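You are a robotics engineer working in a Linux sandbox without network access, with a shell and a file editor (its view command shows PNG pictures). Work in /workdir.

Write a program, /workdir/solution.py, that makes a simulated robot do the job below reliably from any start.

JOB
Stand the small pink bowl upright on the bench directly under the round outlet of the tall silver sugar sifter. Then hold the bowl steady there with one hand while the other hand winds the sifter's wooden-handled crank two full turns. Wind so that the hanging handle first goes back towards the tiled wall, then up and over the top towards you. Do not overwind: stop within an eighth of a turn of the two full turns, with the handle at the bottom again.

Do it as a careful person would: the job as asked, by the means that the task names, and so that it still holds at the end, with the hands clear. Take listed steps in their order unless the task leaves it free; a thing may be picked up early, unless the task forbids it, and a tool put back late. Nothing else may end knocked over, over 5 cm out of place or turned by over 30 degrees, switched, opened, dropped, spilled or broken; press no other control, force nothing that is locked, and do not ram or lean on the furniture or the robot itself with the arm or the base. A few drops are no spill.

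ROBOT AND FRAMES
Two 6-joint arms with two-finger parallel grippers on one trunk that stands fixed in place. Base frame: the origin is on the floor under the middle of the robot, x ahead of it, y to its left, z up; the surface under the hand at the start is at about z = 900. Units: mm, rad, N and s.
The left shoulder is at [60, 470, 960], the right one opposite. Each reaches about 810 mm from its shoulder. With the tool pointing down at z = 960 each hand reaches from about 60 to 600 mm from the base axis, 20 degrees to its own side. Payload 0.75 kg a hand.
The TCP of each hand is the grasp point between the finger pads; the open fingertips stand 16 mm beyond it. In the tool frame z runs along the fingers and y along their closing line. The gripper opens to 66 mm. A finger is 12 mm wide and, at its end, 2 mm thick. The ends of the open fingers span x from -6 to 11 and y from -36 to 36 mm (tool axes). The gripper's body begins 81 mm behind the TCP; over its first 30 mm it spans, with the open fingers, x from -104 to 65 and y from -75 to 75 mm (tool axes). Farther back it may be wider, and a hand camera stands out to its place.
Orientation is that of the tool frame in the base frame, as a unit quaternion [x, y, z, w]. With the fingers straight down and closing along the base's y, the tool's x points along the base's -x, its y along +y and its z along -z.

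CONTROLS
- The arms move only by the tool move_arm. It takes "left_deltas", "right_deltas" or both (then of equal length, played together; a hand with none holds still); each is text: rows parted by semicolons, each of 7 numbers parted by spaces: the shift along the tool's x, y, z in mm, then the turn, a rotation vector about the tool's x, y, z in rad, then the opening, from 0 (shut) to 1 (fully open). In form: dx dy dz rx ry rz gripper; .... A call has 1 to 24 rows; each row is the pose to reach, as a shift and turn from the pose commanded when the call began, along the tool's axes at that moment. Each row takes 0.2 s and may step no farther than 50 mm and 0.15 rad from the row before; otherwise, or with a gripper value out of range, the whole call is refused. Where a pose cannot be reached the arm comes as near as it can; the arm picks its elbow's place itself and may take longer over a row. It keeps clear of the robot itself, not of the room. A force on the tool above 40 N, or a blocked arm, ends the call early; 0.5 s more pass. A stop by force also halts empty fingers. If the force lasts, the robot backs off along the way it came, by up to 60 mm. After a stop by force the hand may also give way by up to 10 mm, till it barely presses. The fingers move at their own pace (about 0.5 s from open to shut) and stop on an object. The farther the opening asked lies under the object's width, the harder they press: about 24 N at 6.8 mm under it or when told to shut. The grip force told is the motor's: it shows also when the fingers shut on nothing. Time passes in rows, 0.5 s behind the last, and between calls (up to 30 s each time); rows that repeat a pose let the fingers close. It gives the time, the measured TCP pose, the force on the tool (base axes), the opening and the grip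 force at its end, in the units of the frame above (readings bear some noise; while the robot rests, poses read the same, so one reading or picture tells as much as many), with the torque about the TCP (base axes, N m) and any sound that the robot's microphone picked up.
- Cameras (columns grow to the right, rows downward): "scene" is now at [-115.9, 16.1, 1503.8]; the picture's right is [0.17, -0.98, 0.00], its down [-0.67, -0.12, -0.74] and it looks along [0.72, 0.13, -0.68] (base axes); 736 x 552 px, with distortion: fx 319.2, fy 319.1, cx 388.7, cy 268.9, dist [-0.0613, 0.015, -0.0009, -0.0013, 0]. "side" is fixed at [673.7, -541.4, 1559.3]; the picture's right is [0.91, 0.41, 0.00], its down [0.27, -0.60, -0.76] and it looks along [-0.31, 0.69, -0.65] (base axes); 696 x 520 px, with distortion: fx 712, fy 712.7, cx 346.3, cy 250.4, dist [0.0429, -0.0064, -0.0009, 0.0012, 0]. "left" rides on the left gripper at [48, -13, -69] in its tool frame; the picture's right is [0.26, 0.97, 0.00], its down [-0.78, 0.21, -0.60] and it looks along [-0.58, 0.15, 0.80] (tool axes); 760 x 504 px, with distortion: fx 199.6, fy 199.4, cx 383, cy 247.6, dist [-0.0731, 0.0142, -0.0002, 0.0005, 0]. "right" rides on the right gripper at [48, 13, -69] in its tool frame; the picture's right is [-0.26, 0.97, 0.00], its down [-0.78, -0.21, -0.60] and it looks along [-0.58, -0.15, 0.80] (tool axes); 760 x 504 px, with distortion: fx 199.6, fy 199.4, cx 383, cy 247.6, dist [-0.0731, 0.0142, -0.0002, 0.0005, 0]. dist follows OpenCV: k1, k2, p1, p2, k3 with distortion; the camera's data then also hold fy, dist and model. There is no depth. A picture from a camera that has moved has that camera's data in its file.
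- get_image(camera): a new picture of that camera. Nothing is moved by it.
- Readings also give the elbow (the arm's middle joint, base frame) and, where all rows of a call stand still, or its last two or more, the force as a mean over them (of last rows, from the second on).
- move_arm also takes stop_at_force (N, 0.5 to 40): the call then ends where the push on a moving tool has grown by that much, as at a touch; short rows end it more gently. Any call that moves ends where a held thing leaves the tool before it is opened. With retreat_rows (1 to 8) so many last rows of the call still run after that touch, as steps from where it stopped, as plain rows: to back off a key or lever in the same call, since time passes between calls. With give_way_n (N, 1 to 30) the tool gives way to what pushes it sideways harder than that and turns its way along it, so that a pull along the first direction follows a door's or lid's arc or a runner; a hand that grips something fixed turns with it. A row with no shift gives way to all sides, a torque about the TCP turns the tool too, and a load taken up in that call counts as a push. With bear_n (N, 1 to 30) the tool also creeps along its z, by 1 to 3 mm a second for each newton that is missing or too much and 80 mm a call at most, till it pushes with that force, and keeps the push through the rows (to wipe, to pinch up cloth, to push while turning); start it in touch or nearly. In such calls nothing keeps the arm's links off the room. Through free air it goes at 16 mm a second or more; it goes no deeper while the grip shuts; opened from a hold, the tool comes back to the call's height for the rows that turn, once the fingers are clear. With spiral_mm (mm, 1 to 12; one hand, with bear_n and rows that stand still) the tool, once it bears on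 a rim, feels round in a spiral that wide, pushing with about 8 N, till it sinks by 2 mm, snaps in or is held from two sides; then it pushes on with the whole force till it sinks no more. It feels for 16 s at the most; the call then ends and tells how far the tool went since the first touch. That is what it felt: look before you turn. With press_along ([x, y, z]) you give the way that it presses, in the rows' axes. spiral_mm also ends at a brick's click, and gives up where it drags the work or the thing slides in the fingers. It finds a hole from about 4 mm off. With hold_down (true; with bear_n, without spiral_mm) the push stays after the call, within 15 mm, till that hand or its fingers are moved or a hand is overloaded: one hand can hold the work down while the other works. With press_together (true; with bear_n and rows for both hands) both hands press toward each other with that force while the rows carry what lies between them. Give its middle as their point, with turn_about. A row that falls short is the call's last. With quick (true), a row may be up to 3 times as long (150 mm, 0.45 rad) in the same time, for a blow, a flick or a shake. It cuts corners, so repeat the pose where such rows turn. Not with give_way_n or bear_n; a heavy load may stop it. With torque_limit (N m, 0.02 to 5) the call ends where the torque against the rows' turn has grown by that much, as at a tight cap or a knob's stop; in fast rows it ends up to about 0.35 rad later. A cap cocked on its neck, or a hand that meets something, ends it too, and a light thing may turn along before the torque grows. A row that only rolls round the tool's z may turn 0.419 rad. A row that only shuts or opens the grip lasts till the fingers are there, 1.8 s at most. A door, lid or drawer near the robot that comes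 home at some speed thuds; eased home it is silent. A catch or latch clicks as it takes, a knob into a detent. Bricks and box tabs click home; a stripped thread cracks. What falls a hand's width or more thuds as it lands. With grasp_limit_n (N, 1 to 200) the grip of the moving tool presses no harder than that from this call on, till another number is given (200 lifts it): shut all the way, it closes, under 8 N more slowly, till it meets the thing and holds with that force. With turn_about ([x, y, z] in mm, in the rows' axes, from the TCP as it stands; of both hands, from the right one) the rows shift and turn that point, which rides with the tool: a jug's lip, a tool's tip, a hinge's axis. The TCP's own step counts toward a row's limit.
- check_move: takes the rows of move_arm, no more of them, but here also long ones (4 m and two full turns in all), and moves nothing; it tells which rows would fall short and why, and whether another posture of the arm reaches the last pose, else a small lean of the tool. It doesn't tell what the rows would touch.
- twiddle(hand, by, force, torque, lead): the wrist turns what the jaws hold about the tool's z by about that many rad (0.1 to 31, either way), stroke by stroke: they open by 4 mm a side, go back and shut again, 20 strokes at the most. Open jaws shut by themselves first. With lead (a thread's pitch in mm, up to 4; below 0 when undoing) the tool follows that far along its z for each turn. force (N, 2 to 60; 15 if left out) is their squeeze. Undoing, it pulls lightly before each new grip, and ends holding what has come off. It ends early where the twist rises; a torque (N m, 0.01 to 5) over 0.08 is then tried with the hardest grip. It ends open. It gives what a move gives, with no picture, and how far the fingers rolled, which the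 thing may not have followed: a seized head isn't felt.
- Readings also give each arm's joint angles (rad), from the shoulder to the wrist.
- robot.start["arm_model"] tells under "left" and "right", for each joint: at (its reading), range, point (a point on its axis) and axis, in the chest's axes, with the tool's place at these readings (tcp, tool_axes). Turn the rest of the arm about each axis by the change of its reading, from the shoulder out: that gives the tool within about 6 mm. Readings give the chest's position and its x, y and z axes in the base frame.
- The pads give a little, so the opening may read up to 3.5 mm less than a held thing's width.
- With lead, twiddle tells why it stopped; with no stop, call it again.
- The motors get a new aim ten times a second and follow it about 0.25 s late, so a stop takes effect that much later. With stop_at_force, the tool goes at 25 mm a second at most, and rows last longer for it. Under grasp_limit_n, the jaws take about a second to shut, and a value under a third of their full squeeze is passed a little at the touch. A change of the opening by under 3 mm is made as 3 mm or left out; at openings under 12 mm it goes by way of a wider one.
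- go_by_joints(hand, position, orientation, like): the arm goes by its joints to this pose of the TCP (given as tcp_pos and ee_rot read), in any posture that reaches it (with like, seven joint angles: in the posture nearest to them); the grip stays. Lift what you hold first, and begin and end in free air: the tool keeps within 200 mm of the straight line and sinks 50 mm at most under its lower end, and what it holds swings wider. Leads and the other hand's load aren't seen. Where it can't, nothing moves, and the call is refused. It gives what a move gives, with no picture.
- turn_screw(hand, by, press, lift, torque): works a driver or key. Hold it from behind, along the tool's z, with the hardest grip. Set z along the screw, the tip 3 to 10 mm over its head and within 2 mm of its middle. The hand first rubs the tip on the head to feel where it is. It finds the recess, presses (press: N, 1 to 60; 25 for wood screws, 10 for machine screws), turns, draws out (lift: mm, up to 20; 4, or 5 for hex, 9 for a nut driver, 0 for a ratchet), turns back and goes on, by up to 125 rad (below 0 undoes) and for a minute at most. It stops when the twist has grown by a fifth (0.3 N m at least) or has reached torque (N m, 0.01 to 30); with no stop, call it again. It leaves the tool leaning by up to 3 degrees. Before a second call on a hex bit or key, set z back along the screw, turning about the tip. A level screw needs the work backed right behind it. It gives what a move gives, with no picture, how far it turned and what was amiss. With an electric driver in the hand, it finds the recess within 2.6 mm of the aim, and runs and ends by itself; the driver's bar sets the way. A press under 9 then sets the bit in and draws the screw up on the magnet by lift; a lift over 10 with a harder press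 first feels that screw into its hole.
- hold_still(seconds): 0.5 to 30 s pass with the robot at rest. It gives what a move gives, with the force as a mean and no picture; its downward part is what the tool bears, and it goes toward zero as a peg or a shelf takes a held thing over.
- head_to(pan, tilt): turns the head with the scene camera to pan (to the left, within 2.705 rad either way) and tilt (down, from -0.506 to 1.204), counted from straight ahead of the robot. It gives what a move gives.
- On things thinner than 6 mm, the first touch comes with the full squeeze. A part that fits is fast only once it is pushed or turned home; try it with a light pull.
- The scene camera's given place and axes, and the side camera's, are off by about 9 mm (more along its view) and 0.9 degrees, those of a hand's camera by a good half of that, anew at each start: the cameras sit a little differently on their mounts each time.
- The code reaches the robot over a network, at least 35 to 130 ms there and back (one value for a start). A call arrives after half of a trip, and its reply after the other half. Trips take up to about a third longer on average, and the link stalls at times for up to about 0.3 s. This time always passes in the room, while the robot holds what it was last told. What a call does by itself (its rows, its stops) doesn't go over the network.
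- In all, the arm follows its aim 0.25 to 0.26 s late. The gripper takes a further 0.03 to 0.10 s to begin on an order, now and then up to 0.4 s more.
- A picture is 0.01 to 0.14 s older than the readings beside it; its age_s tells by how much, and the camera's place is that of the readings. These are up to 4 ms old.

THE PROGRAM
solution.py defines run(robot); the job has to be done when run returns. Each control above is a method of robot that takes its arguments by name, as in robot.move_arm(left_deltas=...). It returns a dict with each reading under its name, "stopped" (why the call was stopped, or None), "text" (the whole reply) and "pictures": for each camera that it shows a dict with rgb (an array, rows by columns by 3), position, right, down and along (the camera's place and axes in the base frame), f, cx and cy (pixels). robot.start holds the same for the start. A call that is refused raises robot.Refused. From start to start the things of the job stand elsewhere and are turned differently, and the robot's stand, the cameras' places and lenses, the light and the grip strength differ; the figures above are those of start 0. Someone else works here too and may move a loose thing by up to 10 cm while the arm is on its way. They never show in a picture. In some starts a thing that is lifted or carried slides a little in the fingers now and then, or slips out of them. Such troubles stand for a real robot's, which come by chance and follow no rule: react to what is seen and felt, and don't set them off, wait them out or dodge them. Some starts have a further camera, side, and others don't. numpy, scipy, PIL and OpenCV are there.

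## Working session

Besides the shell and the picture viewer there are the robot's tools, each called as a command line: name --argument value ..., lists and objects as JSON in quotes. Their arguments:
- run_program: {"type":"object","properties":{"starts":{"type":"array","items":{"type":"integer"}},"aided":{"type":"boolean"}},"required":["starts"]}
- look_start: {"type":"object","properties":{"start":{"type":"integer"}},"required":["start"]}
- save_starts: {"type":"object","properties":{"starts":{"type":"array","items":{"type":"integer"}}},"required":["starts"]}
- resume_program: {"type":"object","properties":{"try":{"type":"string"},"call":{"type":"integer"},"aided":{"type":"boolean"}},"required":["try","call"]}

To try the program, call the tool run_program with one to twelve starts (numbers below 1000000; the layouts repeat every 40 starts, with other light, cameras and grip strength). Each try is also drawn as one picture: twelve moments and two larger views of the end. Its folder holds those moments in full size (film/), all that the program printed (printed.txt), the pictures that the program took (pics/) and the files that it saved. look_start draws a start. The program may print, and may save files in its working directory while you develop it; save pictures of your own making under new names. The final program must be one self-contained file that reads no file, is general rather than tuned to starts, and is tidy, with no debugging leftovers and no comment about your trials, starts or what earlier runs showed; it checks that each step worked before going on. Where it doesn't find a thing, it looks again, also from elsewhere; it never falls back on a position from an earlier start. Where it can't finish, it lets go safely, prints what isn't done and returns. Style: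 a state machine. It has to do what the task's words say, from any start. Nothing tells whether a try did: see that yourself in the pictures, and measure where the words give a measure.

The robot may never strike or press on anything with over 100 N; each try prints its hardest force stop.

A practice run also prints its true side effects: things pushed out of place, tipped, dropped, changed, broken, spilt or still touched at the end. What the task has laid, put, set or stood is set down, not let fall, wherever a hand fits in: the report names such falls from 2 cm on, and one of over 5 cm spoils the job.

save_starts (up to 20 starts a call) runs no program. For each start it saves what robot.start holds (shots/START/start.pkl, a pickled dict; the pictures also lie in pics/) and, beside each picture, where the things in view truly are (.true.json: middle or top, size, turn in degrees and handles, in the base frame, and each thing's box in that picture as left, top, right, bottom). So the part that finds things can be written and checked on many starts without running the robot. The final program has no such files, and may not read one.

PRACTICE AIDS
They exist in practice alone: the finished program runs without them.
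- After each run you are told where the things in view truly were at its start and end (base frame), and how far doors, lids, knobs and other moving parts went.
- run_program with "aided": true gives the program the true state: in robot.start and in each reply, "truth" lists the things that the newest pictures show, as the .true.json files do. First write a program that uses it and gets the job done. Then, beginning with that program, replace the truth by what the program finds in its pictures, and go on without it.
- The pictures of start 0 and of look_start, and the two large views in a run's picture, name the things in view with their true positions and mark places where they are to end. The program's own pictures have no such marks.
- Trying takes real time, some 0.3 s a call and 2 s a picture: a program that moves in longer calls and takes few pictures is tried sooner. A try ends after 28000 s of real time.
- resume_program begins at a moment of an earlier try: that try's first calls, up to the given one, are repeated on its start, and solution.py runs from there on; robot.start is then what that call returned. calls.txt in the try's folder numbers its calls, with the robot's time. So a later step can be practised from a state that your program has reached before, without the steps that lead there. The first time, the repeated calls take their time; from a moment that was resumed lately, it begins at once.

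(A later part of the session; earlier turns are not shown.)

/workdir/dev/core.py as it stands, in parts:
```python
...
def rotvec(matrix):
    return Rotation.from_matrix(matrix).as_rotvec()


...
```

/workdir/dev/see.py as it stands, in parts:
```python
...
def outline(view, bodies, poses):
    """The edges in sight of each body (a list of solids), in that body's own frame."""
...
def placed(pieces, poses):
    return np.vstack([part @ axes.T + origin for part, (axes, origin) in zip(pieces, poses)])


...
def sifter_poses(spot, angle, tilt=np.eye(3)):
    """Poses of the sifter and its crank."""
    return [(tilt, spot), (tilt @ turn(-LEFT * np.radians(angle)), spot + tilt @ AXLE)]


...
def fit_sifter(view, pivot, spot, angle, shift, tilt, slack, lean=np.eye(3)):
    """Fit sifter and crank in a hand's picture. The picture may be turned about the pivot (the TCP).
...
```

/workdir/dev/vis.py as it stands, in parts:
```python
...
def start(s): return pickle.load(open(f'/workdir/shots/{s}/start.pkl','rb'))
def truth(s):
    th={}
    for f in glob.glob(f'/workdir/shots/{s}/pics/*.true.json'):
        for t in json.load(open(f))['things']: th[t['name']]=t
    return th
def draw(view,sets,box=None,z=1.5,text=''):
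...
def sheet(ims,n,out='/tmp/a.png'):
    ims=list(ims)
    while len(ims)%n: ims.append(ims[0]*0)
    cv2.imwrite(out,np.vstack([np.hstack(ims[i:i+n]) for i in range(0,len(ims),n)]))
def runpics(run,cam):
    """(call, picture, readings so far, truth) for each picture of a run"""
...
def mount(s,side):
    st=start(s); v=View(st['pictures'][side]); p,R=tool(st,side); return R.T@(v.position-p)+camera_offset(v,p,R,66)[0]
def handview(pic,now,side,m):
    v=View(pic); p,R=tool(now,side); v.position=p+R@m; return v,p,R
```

View /tmp/a.png

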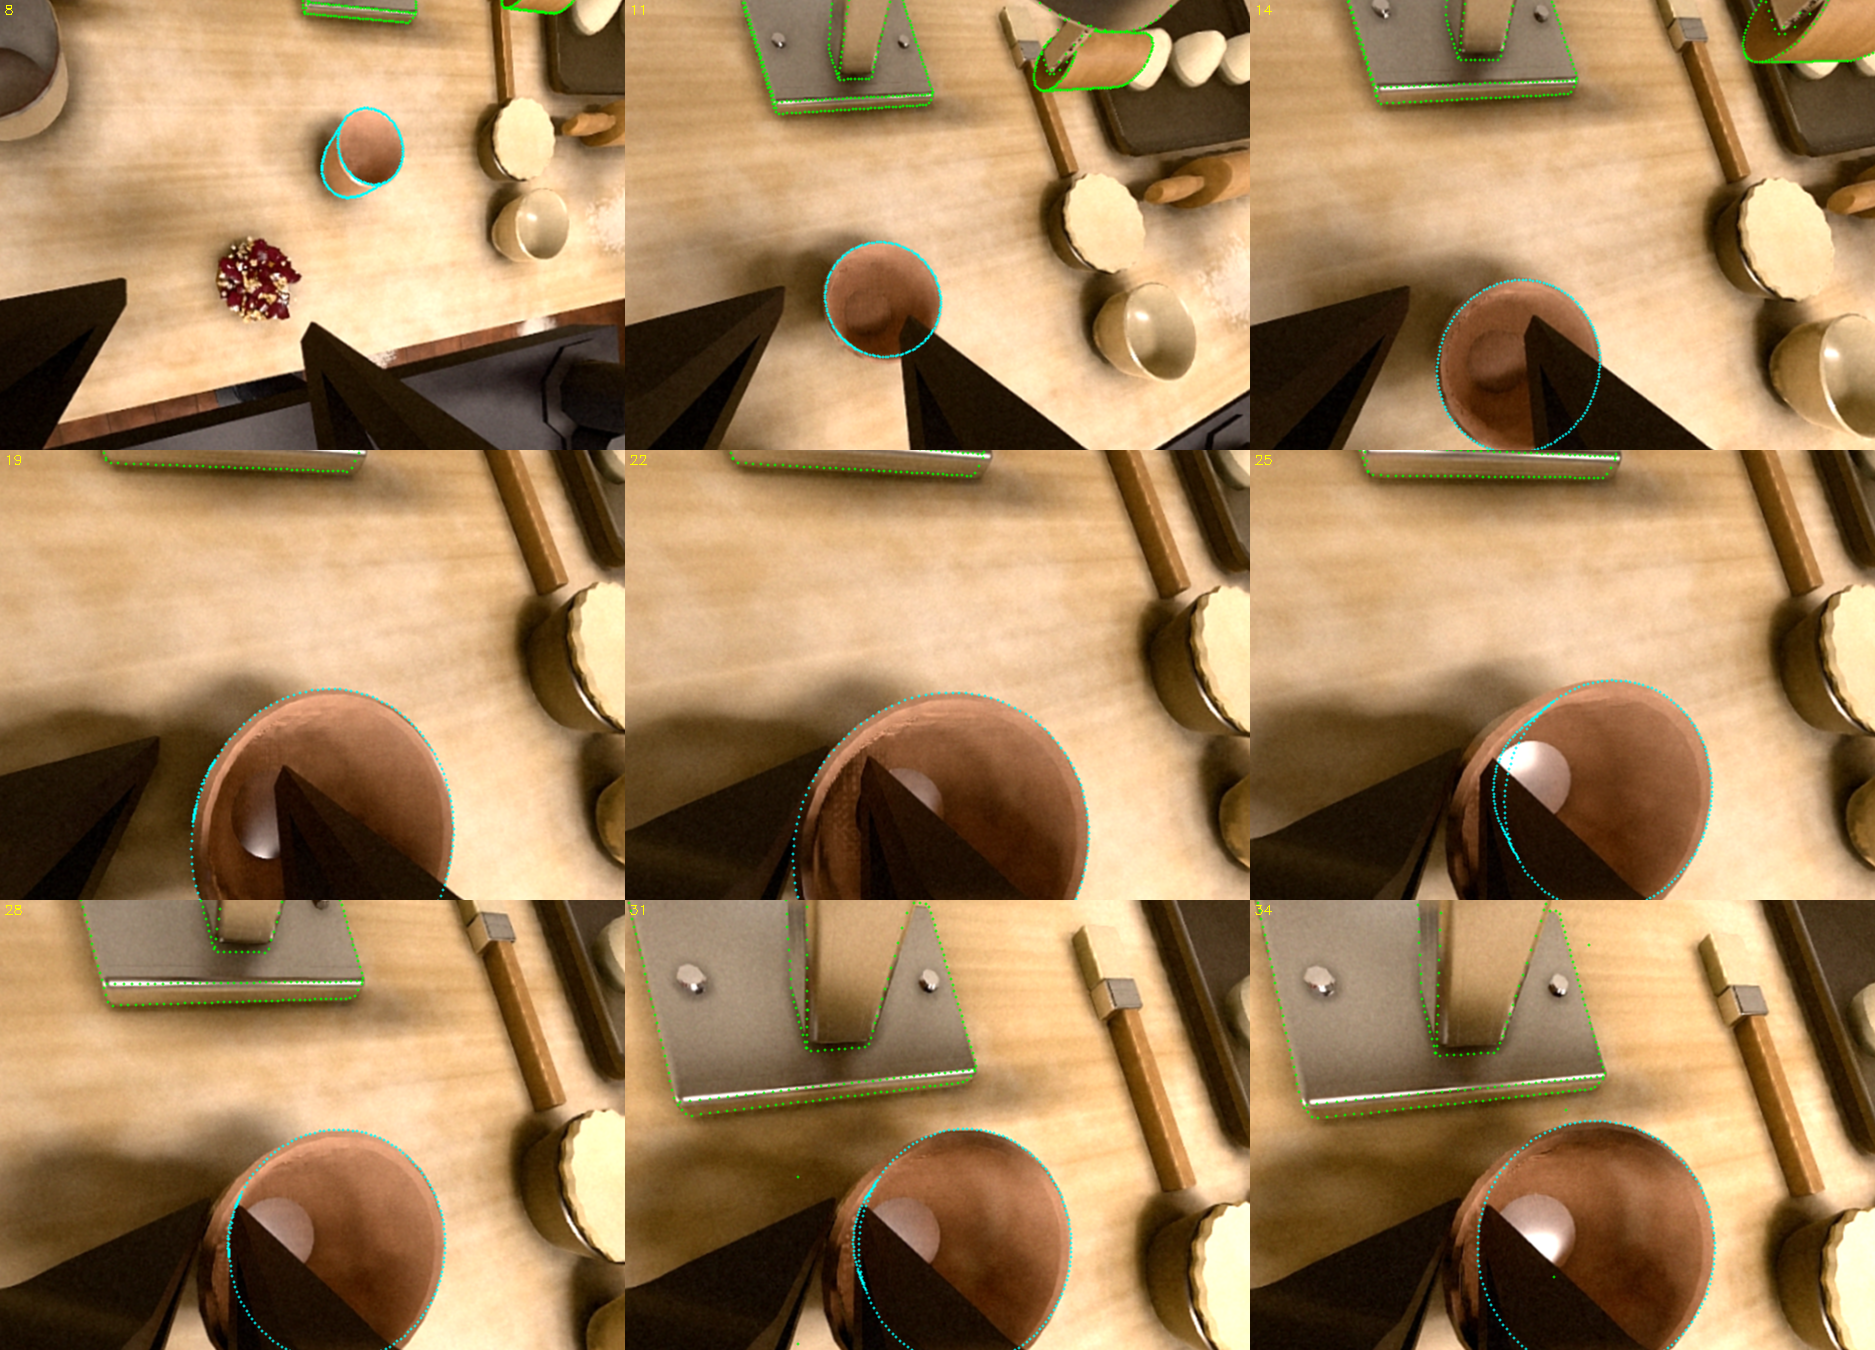

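```bash
cd /workdir; cat > /tmp/f5.py <<'EOF'
exec(open('/workdir/dev/vis.py').read())
ims=[]; m=mount(5,'right'); print(m); S=np.array([590,20,900.])
P=runpics('008_start5','right')[1:4]+runpics('015_start5','right')[-30:]
for j,(i,pic,now,T) in enumerate(P):
    v,p,R=handview(pic,now,'right',m); a=T['sugar sifter crank']['now']; t=time.time()
    sp,le,an,c=fit_sifter(v,p,S+[5,-4,3],a+4,np.array([8,8,8]),2.5,6)
    po=sifter_poses(p+le@(sp-p),an,le); h=po[1][1]+po[1][0]@[0,-127,-85]
    print(i,a,'err %.1f'%(an-a),'sifter',sp-S,np.degrees(rotvec(le)),'%.2f'%c,'end in tool',R.T@(h-p),'%.1fs'%(time.time()-t))
    if j<3 or j in(3,5,7,9,11,13,14,16,18,19,20,31,32): ims.append(draw(v,[placed(outline(v,[SIFTER,CRANK],po),po)[::2]],(400,200,470,360),1,str(i)))
sheet(ims,4)
EOF
python /tmp/f5.py
```

```text
[ 45.9  12.9 -70. ]
37 0.0 err 0.1 sifter [ 0.9 -8.3  2.1] [-2.1 -1.5 -0.4] 0.47 end in tool [ 71.5 -98.9 219.2] 1.4s
39 0.0 err 0.7 sifter [ 3.3 -5.2 -0.2] [-2.1 -1.5 -0.5] 0.45 end in tool [-28.4 -22.5 111.2] 1.3s
41 0.0 err -0.5 sifter [ 3.  -6.1  1.4] [-2.3 -1.4 -0.4] 0.48 end in tool [-23.4   2.3  43.3] 1.3s
40 0.0 err 1.2 sifter [-1.3 -2.3  3.3] [-0.5 -1.6  2. ] 0.54 end in tool [-16.1  -2.6  -7.2] 0.8s
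42 1.3 err -0.5 sifter [ 1.3 -2.   3.1] [-0.3 -1.2  2.4] 0.56 end in tool [-16.3   1.2  -8.7] 0.7s
44 30.1 err -1.6 sifter [ 3.  -3.1  3.4] [-1.3 -1.   1.9] 0.57 end in tool [-15.5   1.2  -9.8] 0.8s
46 64.4 err 0.4 sifter [ 0.3 -3.8  1.1] [-1.6 -1.5  0.6] 0.55 end in tool [-15.5   1.   -7. ] 0.9s
48 99.1 err -0.7 sifter [ 1.5 -6.1  2.4] [-1.9 -1.5 -0.9] 0.60 end in tool [-14.2   1.5  -9.4] 0.8s
50 127.7 err 0.5 sifter [ 2.9 -7.5  1.3] [-1.6 -2.  -1.4] 0.60 end in tool [-13.3   1.5 -14. ] 0.7s
52 156.3 err -0.3 sifter [ 2.3 -7.7  2.3] [-1.  -1.3 -3.1] 0.51 end in tool [-11.3   2.4 -16.1] 0.6s
54 186.3 err 6.9 sifter [10.2  2.1 30.3] [-3.5 -3.5 -2.1] 0.29 end in tool [-14.6  16.2   7.4] 0.6s
56 206.7 err 1.5 sifter [ 6.7 -7.7  3.4] [ 0.7 -0.8 -2.7] 0.46 end in tool [-12.2   1.1 -17.8] 0.6s
60 208.1 err -1.4 sifter [ 3.9 -6.3  6.9] [ 0.4  1.7 -4.1] 0.71 end in tool [44.3 -2.8 17.7] 0.5s
63 208.1 err 0.5 sifter [ 1.4 -2.7  2.5] [-1.4 -1.8  1.8] 0.47 end in tool [-14.4  -9.5 -10.5] 0.9s
65 203.2 err 2.8 sifter [ 4.4 -3.1  4.3] [-1.1 -0.2  2.5] 0.41 end in tool [-16.    1.2 -11.8] 0.9s
67 235.4 err 1.4 sifter [ 1.3 -2.2  6.8] [-0.8 -0.7  2.6] 0.41 end in tool [-15.6   0.4 -10.3] 0.9s
69 267.2 err 2.6 sifter [-0.  -1.4  8.1] [-0.4 -0.6  2.7] 0.39 end in tool [-16.9   0.9  -7.6] 1.0s
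71 298.2 err -0.2 sifter [-0.3 -1.   3.8] [-0.1 -1.1  2.8] 0.52 end in tool [-16.2   1.   -5.5] 0.8s
73 324.3 err 0.5 sifter [-0.6 -0.8  3.8] [ 0.1 -1.2  2.5] 0.51 end in tool [-13.6   1.   -8.7] 0.8s
75 353.1 err 1.9 sifter [-2.4 -2.   3.3] [ 0.  -1.6  2. ] 0.52 end in tool [-12.2   0.5 -12.6] 0.7s
77 381.3 err 0.4 sifter [-0.3 -2.9  1.9] [-1.  -1.7  1.5] 0.54 end in tool [-12.9   0.5 -12.3] 0.7s
79 410.5 err -0.4 sifter [ 1.2 -4.   2.5] [-1.7 -2.2  1. ] 0.50 end in tool [-12.    1.  -12.2] 0.9s
81 443.8 err 1.3 sifter [ 1.7 -5.8 -0.1] [-1.5 -2.3 -0.3] 0.59 end in tool [-11.1   0.8 -10.1] 0.8s
83 480.2 err 0.4 sifter [ 3.3 -7.1  1.3] [-1.8 -2.1 -0.9] 0.63 end in tool [-10.    1.3 -11.6] 0.7s
85 507.8 err -0.0 sifter [12.5 -1.8 -1. ] [-0.1  0.6  2.7] 0.43 end in tool [-7.1 -8.1 -6.8] 0.6s
87 538.5 err 0.8 sifter [12.9 -4.4  4.2] [ 0.3 -0.6  1.3] 0.39 end in tool [-10.1  -5.9 -10. ] 0.6s
89 566.6 err -0.4 sifter [ 4.1 -7.9  2.3] [ 0.7 -0.6 -3.7] 0.47 end in tool [ -9.9   1.5 -18.1] 0.6s
93 568.4 err -2.3 sifter [ 2.  -6.8  6.1] [ 0.6  1.3 -4.7] 0.71 end in tool [45.4 -1.4 17.8] 0.5s
96 568.4 err 2.4 sifter [ 3.6 -3.1  4.4] [-1.6 -0.5  2.4] 0.47 end in tool [-11.1  -7.2 -14.4] 0.9s
98 563.7 err 1.3 sifter [ 2.9 -2.7  3. ] [-1.  -1.1  2.1] 0.39 end in tool [-12.9   1.  -14.9] 0.8s
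100 595.8 err 2.2 sifter [ 1.8 -2.4  7.3] [-0.8 -0.6  2.7] 0.39 end in tool [ -9.8   1.3 -18.5] 0.9s
102 626.1 err 2.9 sifter [ 0.2 -1.5  7.9] [-0.1 -0.5  2.6] 0.39 end in tool [-11.7   1.1 -12.2] 0.9s
104 645.7 err 1.8 sifter [-0.6 -0.8  6.2] [ 0.1 -0.7  2.7] 0.46 end in tool [ -1.9   0.9 -23.3] 0.9s
```

View /tmp/a.png

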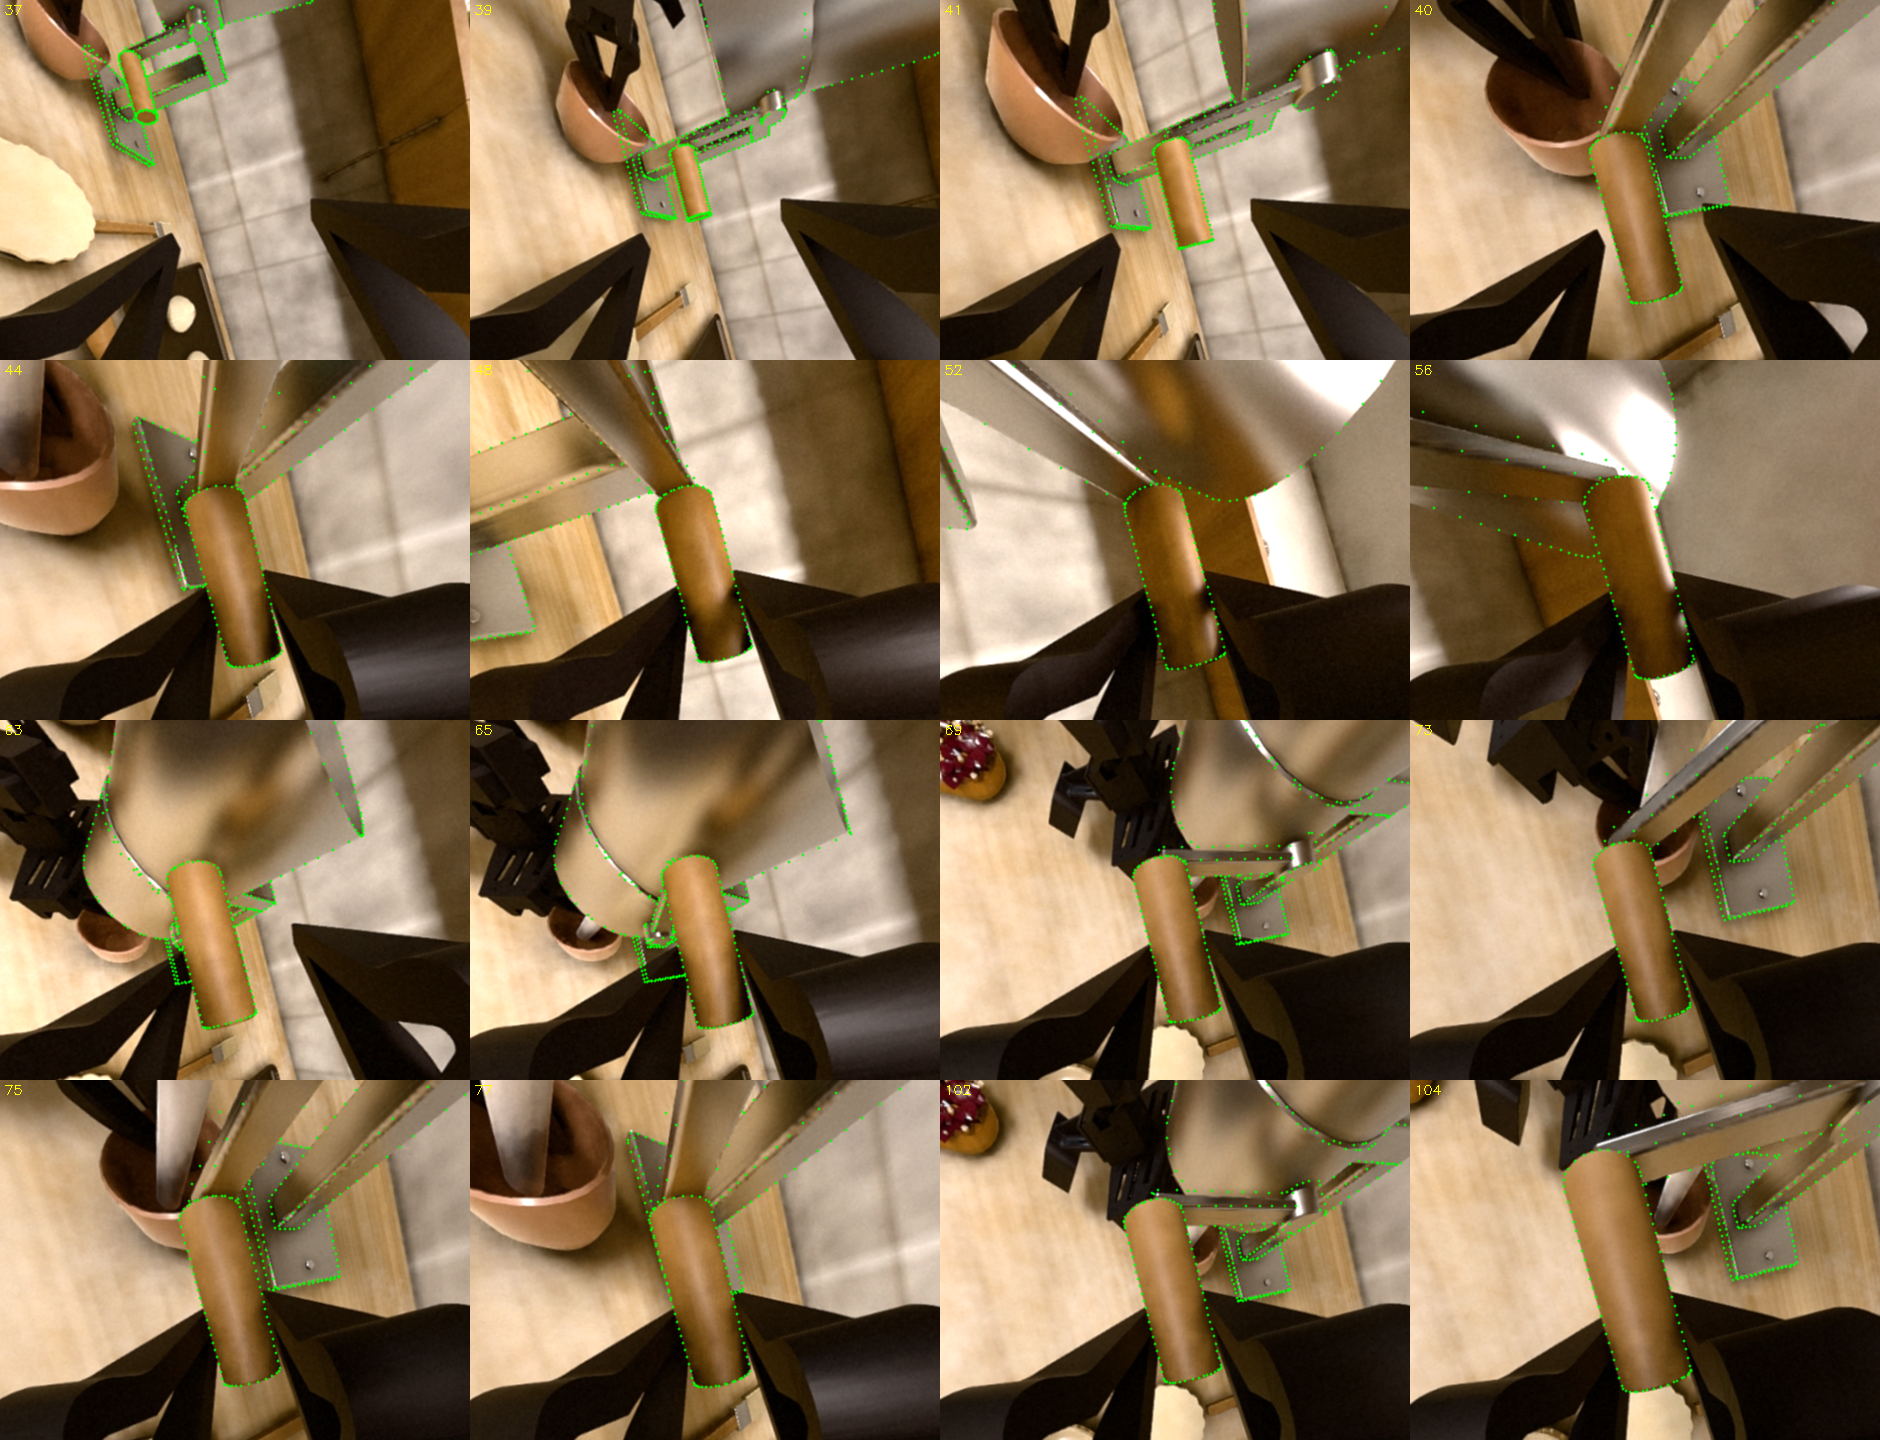

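```bash
cd /workdir; python - <<'EOF'
exec(open('/workdir/dev/vis.py').read())
for s in range(40):
    T=truth(s); S=np.array(T['sugar sifter stand']['top']); B=np.array(T['small bowl']['centre']); st=start(s)
    print(s,S[:2],'bowl',B[:2],'rel',(B-S)[:2],'dL %.0f dR %.0f'%(np.hypot(B[0]-60,B[1]-470),np.hypot(B[0]-60,B[1]+470)),'pastry',(np.array(T['plum pastry']['centre'])-S)[:2] if 'plum pastry' in T else None,np.array(st['left_tcp_pos']),np.array(st['right_tcp_pos']),'side' in st['pictures'])
print([k for k in truth(5)])
EOF
```

```text
0 [590.  20.] bowl [428. -53.] rel [-162.  -73.] dL 639 dR 556 pastry [-221.  190.] [ 280.8   75.  1119.1] [ 265.7 -117.2 1119. ] True
1 [590.  20.] bowl [436.  62.] rel [-154.   42.] dL 555 dR 651 pastry [-221.  190.] [ 277.5   85.8 1119.3] [ 263.7 -120.3 1119.7] True
2 [590. 120.] bowl [320.  41.] rel [-270.  -79.] dL 502 dR 573 pastry [-221.  190.] [ 295.6  196.  1120.7] [ 281.8  -67.4 1118.8] True
3 [690.  70.] bowl [605.  58.] rel [-85. -12.] dL 683 dR 759 pastry [-221.  190.] [ 268.2  110.5 1120.3] [ 278.3  -81.9 1119.5] True
4 [590. 120.] bowl [412.  85.] rel [-178.  -35.] dL 522 dR 657 pastry [-221.  190.] [ 301.   187.6 1120.2] [ 279.9  -77.9 1119.5] True
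5 [590.  20.] bowl [491.  74.] rel [-99.  54.] dL 585 dR 694 pastry [-221.  190.] [ 261.9  125.2 1119.8] [ 265.4 -118.4 1119.5] True
6 [590.  20.] bowl [329. -61.] rel [-261.  -81.] dL 595 dR 490 pastry [-221.  190.] [ 278.1   83.4 1119.4] [ 264.4 -118.4 1119.8] True
7 [590.  20.] bowl [337. -56.] rel [-253.  -76.] dL 594 dR 498 pastry [-221.  190.] [ 281.4   71.8 1118.2] [ 295.4 -195.5 1120.4] True
8 [640. 120.] bowl [380. 189.] rel [-260.   69.] dL 426 dR 733 pastry [-221.  190.] [ 314.   163.8 1120.4] [ 276.4  -88.3 1119.4] True
9 [590.  70.] bowl [312. 144.] rel [-278.   74.] dL 412 dR 664 pastry [-221.  190.] [ 269.6  108.4 1146.5] [ 265.4 -117.  1120.1] True
10 [640.  20.] bowl [391. -53.] rel [-249.  -73.] dL 619 dR 532 pastry [-221.  190.] [ 274.3   97.1 1118.7] [ 261.5 -125.  1153.3] True
11 [640.  70.] bowl [404.   3.] rel [-236.  -67.] dL 580 dR 585 pastry [-221.  190.] [ 276.7   89.5 1119.9] [ 261.6 -125.  1120.2] True
12 [690. 120.] bowl [500. 113.] rel [-190.   -7.] dL 567 dR 730 pastry [-221.  190.] [ 301.3  186.8 1143. ] [ 283.7  -63.1 1118.7] True
13 [640. 120.] bowl [479. 102.] rel [-161.  -18.] dL 558 dR 709 pastry [-221.  190.] [ 299.3  189.8 1119.7] [ 280.7  -74.2 1118.6] True
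14 [590.  20.] bowl [383. -18.] rel [-207.  -38.] dL 585 dR 556 pastry [-221.  190.] [ 281.5   72.6 1118.8] [ 312.7 -166.1 1120.9] True
15 [590.  20.] bowl [490. 146.] rel [-100.  126.] dL 538 dR 751 pastry [-221.  190.] [ 262.9  123.5 1150.9] [ 273.9  -94.8 1118.9] True
16 [590. 120.] bowl [351. 135.] rel [-239.   15.] dL 444 dR 671 pastry [-221.  190.] [ 297.2  193.6 1140.9] [ 274.5  -93.7 1119.6] True
17 [640.  70.] bowl [439.  63.] rel [-201.   -7.] dL 556 dR 654 pastry [-221.  190.] [ 313.7  166.4 1120. ] [ 262.  -124.5 1119.7] True
18 [640.  70.] bowl [417.  18.] rel [-223.  -52.] dL 576 dR 605 pastry [-221.  190.] [ 265.7  116.4 1119.2] [ 266.4 -114.9 1119.2] True
19 [640.  70.] bowl [337. 113.] rel [-303.   43.] dL 452 dR 645 pastry [-221.  190.] [ 301.3  187.1 1120.4] [ 278.6  -80.9 1119.5] True
20 [690.  70.] bowl [602.  29.] rel [-88. -41.] dL 699 dR 737 pastry [-221.  190.] [ 256.6  136.7 1149.6] [ 271.  -104.7 1119.7] True
21 [590.  70.] bowl [385. 102.] rel [-205.   32.] dL 491 dR 658 pastry [-221.  190.] [ 302.7  184.5 1120.5] [ 268.5 -110.8 1119.8] True
22 [640.  70.] bowl [390.  88.] rel [-250.   18.] dL 505 dR 648 pastry [-221.  190.] [ 313.3  166.8 1119.6] [ 272.9  -99.6 1120.3] True
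23 [690.  70.] bowl [552.  70.] rel [-138.    0.] dL 634 dR 731 pastry [-221.  190.] [ 309.5  173.  1119.4] [ 274.6  -94.4 1118.7] True
24 [690. 120.] bowl [465. 100.] rel [-225.  -20.] dL 549 dR 699 pastry [-221.  190.] [ 258.7  132.2 1119.7] [ 273.4  -97.3 1119.8] True
25 [590.  20.] bowl [433.  66.] rel [-157.   46.] dL 550 dR 653 pastry [-221.  190.] [ 277.3   83.7 1119.4] [ 261.4 -126.1 1120. ] True
26 [640. 120.] bowl [545.  70.] rel [-95. -50.] dL 629 dR 726 pastry [-221.  190.] [ 314.   165.6 1120.4] [ 283.   -64.4 1118.3] True
27 [640. 120.] bowl [432. 100.] rel [-208.  -20.] dL 525 dR 681 pastry [-221.  190.] [ 305.6  179.9 1120. ] [ 273.6  -96.1 1119.5] True
28 [590.  70.] bowl [387.  56.] rel [-203.  -14.] dL 528 dR 619 pastry [-221.  190.] [ 267.2  111.7 1119.8] [ 259.5 -129.6 1119.1] True
29 [590.  20.] bowl [295.  86.] rel [-295.   66.] dL 450 dR 604 pastry [-221.  190.] [ 278.4   83.2 1118.9] [ 273.2  -98.6 1119.7] True
30 [640.  70.] bowl [502. 109.] rel [-138.   39.] dL 571 dR 728 pastry [-221.  190.] [ 312.1  168.  1120.4] [ 267.3 -112.9 1119.8] True
31 [ 640. -130.] bowl [551. -87.] rel [-89.  43.] dL 743 dR 623 pastry [-221.  190.] [ 396.9  469.3 1116.9] [ 291.3 -202.5 1120.2] True
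32 [640. 120.] bowl [525.  46.] rel [-115.  -74.] dL 629 dR 695 pastry [-221.  190.] [ 303.2  183.4 1120.5] [ 282.5  -66.5 1119.5] True
33 [690.  70.] bowl [580.  74.] rel [-110.    4.] dL 654 dR 753 pastry [-221.  190.] [ 250.7  659.2 1114.2] [ 279.9  -77.5 1119.4] True
34 [640.  20.] bowl [411. -20.] rel [-229.  -40.] dL 603 dR 571 pastry [-221.  190.] [ 270.9  105.9 1149.4] [ 260.4 -127.1 1120.1] True
35 [640.  70.] bowl [341.  69.] rel [-299.   -1.] dL 490 dR 608 pastry [-221.  190.] [ 268.7  110.3 1120.3] [ 265.3 -119.3 1142.8] True
36 [640.  20.] bowl [398.  13.] rel [-242.   -7.] dL 568 dR 590 pastry [-221.  190.] [ 268.2  111.9 1119.8] [ 258.3 -132.7 1119.7] True
37 [690. 120.] bowl [385. 156.] rel [-305.   36.] dL 452 dR 705 pastry [-221.  190.] [ 287.4  208.3 1120.7] [ 285.8  -50.8 1119.6] True
38 [640.  70.] bowl [412.  75.] rel [-228.    5.] dL 529 dR 649 pastry [-221.  190.] [ 308.4  175.5 1120.2] [ 279.8  -78.3 1119.4] True
39 [590. 120.] bowl [422.  44.] rel [-168.  -76.] dL 559 dR 629 pastry [-221.  190.] [ 295.9  195.7 1120.8] [ 282.8  -66.1 1119.2] True
['small bowl', 'sugar sifter stand', 'sugar sifter crank', 'plum pastry', 'egg wash bowl', 'chilled pie in its tin', 'poppy seed mill crank']
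```

```bash
cd /workdir && ls -la . dev && cat dev/core.py
```

```text
.:
total 44
drwxr-xr-x  7 agent agent  4096 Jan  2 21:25 .
drwxr-xr-x 22 root  root   4096 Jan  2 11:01 ..
drwxr-xr-x  2 agent agent  4096 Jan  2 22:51 dev
drwxr-xr-x  2 agent agent  4096 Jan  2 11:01 pics
drwxr-xr-x 20 agent agent  4096 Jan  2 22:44 runs
drwxr-xr-x 42 agent agent  4096 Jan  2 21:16 shots
-rw-r--r--  1 agent agent 16241 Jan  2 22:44 solution.py
drwxr-xr-x  3 agent agent  4096 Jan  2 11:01 start0

dev:
total 6092
drwxr-xr-x 2 agent agent    4096 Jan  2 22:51 .
drwxr-xr-x 7 agent agent    4096 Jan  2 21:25 ..
-rw-r--r-- 1 agent agent    9392 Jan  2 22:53 core.py
-rw-r--r-- 1 agent agent    1028 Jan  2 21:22 crop.py
-rw-r--r-- 1 agent agent    1446 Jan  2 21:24 e1.py
-rw-r--r-- 1 agent agent    1709 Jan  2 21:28 e2.py
-rw-r--r-- 1 agent agent    1435 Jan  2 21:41 e3.py
-rw-r--r-- 1 agent agent    3822 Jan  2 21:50 e4.py
-rw-r--r-- 1 agent agent     882 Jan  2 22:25 e5.py
-rw-r--r-- 1 agent agent    1679 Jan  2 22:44 e6.py
-rw-r--r-- 1 agent agent    4123 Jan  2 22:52 fingers.pkl
-rw-r--r-- 1 agent agent    1611 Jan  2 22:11 fitw.py
-rw-r--r-- 1 agent agent     787 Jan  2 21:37 id1.py
-rw-r--r-- 1 agent agent    1385 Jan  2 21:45 id2.py
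-rw-r--r-- 1 agent agent    1178 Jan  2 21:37 kin.py
-rw-r--r-- 1 agent agent    1356 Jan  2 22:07 lag.py
-rw-r--r-- 1 agent agent     244 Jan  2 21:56 lg.py
-rw-r--r-- 1 agent agent    4457 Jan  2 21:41 lib0.py
-rw-r--r-- 1 agent agent 1818199 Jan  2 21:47 m1.png
-rw-r--r-- 1 agent agent 4266108 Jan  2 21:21 m2.png
-rw-r--r-- 1 agent agent     497 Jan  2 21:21 mont.py
-rw-r--r-- 1 agent agent     565 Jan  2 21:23 ov.py
-rw-r--r-- 1 agent agent   13926 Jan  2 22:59 see.py
-rw-r--r-- 1 agent agent    5192 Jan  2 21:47 shape.py
-rw-r--r-- 1 agent agent    1848 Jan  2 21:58 spy.py
-rw-r--r-- 1 agent agent     780 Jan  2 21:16 summ.py
-rw-r--r-- 1 agent agent     563 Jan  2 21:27 tile.py
-rw-r--r-- 1 agent agent    1770 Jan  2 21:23 tri.py
-rw-r--r-- 1 agent agent    2085 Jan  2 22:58 vis.py
-rw-r--r-- 1 agent agent     921 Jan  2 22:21 wind0.py
-rw-r--r-- 1 agent agent    3366 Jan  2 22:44 wind1.py
import cv2
import numpy as np
from scipy.spatial import ConvexHull
from scipy.spatial.transform import Rotation

UP = np.array([0.0, 0.0, 1.0])
LEFT = np.array([0.0, 1.0, 0.0])
FULL_GAP = 66.0
BENCH = 900.0


def unit(v):
    return np.asarray(v, float) / np.linalg.norm(v)


def turn(rotvec):
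    return cv2.Rodrigues(np.asarray(rotvec, float))[0]


def rotvec(matrix):
    return Rotation.from_matrix(matrix).as_rotvec()


def tool_frame(along, closing):
    """Tool axes as columns, for fingers that point `along` and shut on `closing`."""
    z = unit(along)
    y = unit(closing - z * (closing @ z))
    return np.column_stack([np.cross(y, z), y, z])


def heading(azimuth, dip=0.0):
    """Unit vector at an azimuth, dipping below the level (degrees)."""
    a, d = np.radians([azimuth, dip])
    return np.array([np.cos(a) * np.cos(d), np.sin(a) * np.cos(d), -np.sin(d)])


class Arm:
    """One arm: kinematics, and moves that allow for its sag and friction."""

    JOINTS = [0, 1, 3, 4, 5, 6]
    # Per joint: yield (rad / N m), sag (rad / N m of weight), friction (rad, rad / N m).
    YIELD = 1 / np.array([180.0, 208.0, 370.0, 60.0, 87.0, 30.0])
    SAG = np.array([0, 2.7, 1.3, 0, 5.0, 0]) / 1000
    DRAG = np.array([2.5, 12.0, 9.5, 0, 5.0, 0]) / 1000
    LOAD_DRAG = np.array([0.85, 0.85, 0, 0, 0, 0]) / 1000

    def __init__(self, rig, side):
        self.rig, self.side = rig, side
        model, chest = rig.robot.start["arm_model"][side], np.array(rig.now["chest position"])
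        self.home = np.array(model["at"])[self.JOINTS]
        self.limits = np.array(model["range"])[self.JOINTS]
        self.points = np.array(model["point"])[self.JOINTS] + chest
        self.axes = np.array([unit(model["axis"][j]) for j in self.JOINTS])
        self.tcp = np.array(model["tcp"]) + chest
        self.tool = Rotation.from_matrix(np.array(model["tool_axes"]).T).as_matrix()
        self.shoulder = self.points[1]
        upper, fore = self.points[2] - self.points[1], self.points[4] - self.points[2]
        self.wrist_reach = np.linalg.norm(upper) + np.linalg.norm(fore)
        self.hand_length = np.linalg.norm(self.tcp - self.points[4])
        self.reach = self.wrist_reach + self.hand_length
        self.straight = self.home[2] - np.arccos(unit(upper) @ unit(fore))
        self.opening = self.gap / FULL_GAP
        self.resync()

    @property
    def position(self):
        return np.array(self.rig.now[self.side + "_tcp_pos"])

    @property
    def frame(self):
        return Rotation.from_quat(self.rig.now[self.side + "_ee_rot"]).as_matrix()

    @property
    def angles(self):
        return np.array(self.rig.now[self.side + "_joint angles"])[self.JOINTS]

    @property
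    def gap(self):
        return self.rig.now[self.side + "_finger_gap"]

    def resync(self):
        """Take the measured pose as the commanded one, as the robot does after a stop."""
        self.sent = (self.position, self.frame)
        self.goal = self.angles
        self.way = np.zeros(6)
        self.trim = np.zeros(3)

    def anchor(self):
        """In free air: command the present pose outright, so that the command is known."""
        pose = self.aim(self.goal, np.zeros(3))
        try:
            self.rig.call("go_by_joints", hand=self.side, position=pose[0].tolist(),
                          orientation=Rotation.from_matrix(pose[1]).as_quat().tolist(),
                          like=list(self.rig.now[self.side + "_joint angles"]))
            self.sent = pose
        except self.rig.robot.Refused:
            pass

    def forward(self, q):
        """TCP, tool axes, Jacobian and joint places at the angles q."""
        r, t, points, axes = np.eye(3), np.zeros(3), [], []
        for point, axis, angle in zip(self.points, self.axes, q - self.home):
            points.append(r @ point + t)
            axes.append(r @ axis)
            step = turn(axes[-1] * angle)
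            r, t = step @ r, step @ (t - points[-1]) + points[-1]
        tcp, points, axes = r @ self.tcp + t, np.array(points), np.array(axes)
        return tcp, r @ self.tool, np.vstack([np.cross(axes, tcp - points).T, axes.T]), points

    def solve(self, position, frame, seed):
        """Elbow-up angles near `seed` for a pose, and by how many mm they miss it."""
        q, weight = np.array(seed, float), np.array([1, 1, 1, 200, 200, 200.0])
        low, high = self.limits[:, 0] + 0.03, self.limits[:, 1] - 0.03
        low[2] = self.straight + 0.04
        for _ in range(50):
            tcp, axes, jacobian, _ = self.forward(q)
            miss = weight * np.r_[position - tcp, rotvec(frame @ axes.T)]
            jacobian = jacobian * weight[:, None]
            step = np.linalg.solve(jacobian.T @ jacobian + 25 * np.eye(6), jacobian.T @ miss)
            q = np.clip(q + step * min(1.0, 0.3 / (abs(step).max() + 1e-9)), low, high)
            if np.linalg.norm(miss) < 0.05:
                break
        return q, np.linalg.norm(miss)

    def aim(self, q, push):
        """The pose to command so that the arm comes to rest at q, pushing with `push` (N)."""
        tcp, _, jacobian, points = self.forward(q)
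        weight = np.zeros(6)
        for last, kg, place in ((1, 0.8, (points[1] + points[2]) / 2),
                                (2, 1.1, (points[2] + points[4]) / 2),
                                (4, 1.1, 0.6 * points[4] + 0.4 * tcp)):
            torque = (np.cross(place - points, UP * kg * 9.81e-3) * jacobian[3:].T).sum(1)
            weight[:last + 1] += torque[:last + 1]
        work = jacobian[:3].T @ push / 1000
        drag = self.DRAG + self.LOAD_DRAG * abs(weight + work)
        return self.forward(q + self.SAG * weight + self.YIELD * work + self.way * drag)[:2]

    def row(self, pose):
        position, frame = self.sent
        values = [*(frame.T @ (pose[0] - position)), *rotvec(frame.T @ pose[1]), self.opening]
        return " ".join("%.4f" % v for v in values)

    def send(self, poses, **options):
        """Command these poses, one a row. False if the robot stopped on the way."""
        rows, last = [], self.sent
        for pose in poses:
            shift, spin = pose[0] - last[0], rotvec(last[1].T @ pose[1])
            parts = int(max(np.linalg.norm(shift) / 48, np.linalg.norm(spin) / 0.145)) + 1
            rows += [(last[0] + shift * k / parts, last[1] @ turn(spin * k / parts))
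                     for k in range(1, parts + 1)]
            last = pose
        for first in range(0, len(rows), 24):
            batch = rows[first:first + 24]
            text = "; ".join(self.row(pose) for pose in batch)
            reply = self.rig.call("move_arm", **{self.side + "_deltas": text}, **options)
            self.sent = batch[-1]
            if reply["stopped"]:
                self.resync()
                return False
        return True

    def follow(self, path, pushes=None, **options):
        """Go through a list of joint angles."""
        poses = []
        for k, q in enumerate(path):
            self.way = np.where(abs(q - self.goal) > 5e-4, np.sign(q - self.goal), self.way)
            self.goal = q
            poses.append(self.aim(q, np.zeros(3) if pushes is None else pushes[k]))
        return self.send(poses, **options)

    def swing(self, q):
        """Go to the angles q by turning every joint evenly."""
        travel = np.linalg.norm(self.forward(q)[0] - self.forward(self.goal)[0])
        steps = int(max(abs(q - self.goal).max() / 0.11, travel / 30)) + 1
        self.trim = np.zeros(3)
        return self.follow(list(np.linspace(self.goal, q, steps + 1)[1:]))

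    def plan(self, poses):
        path, q = [], self.goal
        for position, frame in poses:
            q, _ = self.solve(position, frame, q)
            path.append(q)
        return path

    def line(self, position, frame, stride=20.0, **options):
        """Move the TCP straight to a pose."""
        start, axes = self.forward(self.goal)[:2]
        shift, spin = position + self.trim - start, rotvec(axes.T @ frame)
        steps = int(max(np.linalg.norm(shift) / stride, np.linalg.norm(spin) / 0.1)) + 1
        poses = [(start + shift * k / steps, axes @ turn(spin * k / steps))
                 for k in range(1, steps + 1)]
        return self.follow(self.plan(poses), **options)

    def settle(self, position, frame, within=2.0, stride=20.0):
        """Move straight to a pose and correct until the readings agree with it."""
        for _ in range(4):
            if not self.line(position, frame, stride):
                return False
            miss = position - self.position
            if np.linalg.norm(miss) < within:
                break
            self.trim = np.clip(self.trim + 0.8 * miss, -15, 15)
        return np.linalg.norm(miss) < 3 * within + 4

    def grip(self, gap, force=None):
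        """Open or shut the fingers where the hand is."""
        self.opening = gap / FULL_GAP
        options = {} if force is None else {"grasp_limit_n": force}
        return self.send([self.sent] * 2, **options)


class Rig:
    """The robot with its newest readings."""

    def __init__(self, robot):
        self.robot, self.now = robot, robot.start
        self.left, self.right = Arm(self, "left"), Arm(self, "right")

    def call(self, name, **arguments):
        reply = getattr(self.robot, name)(**arguments)
        self.now = {**self.now, **reply}
        return reply
```

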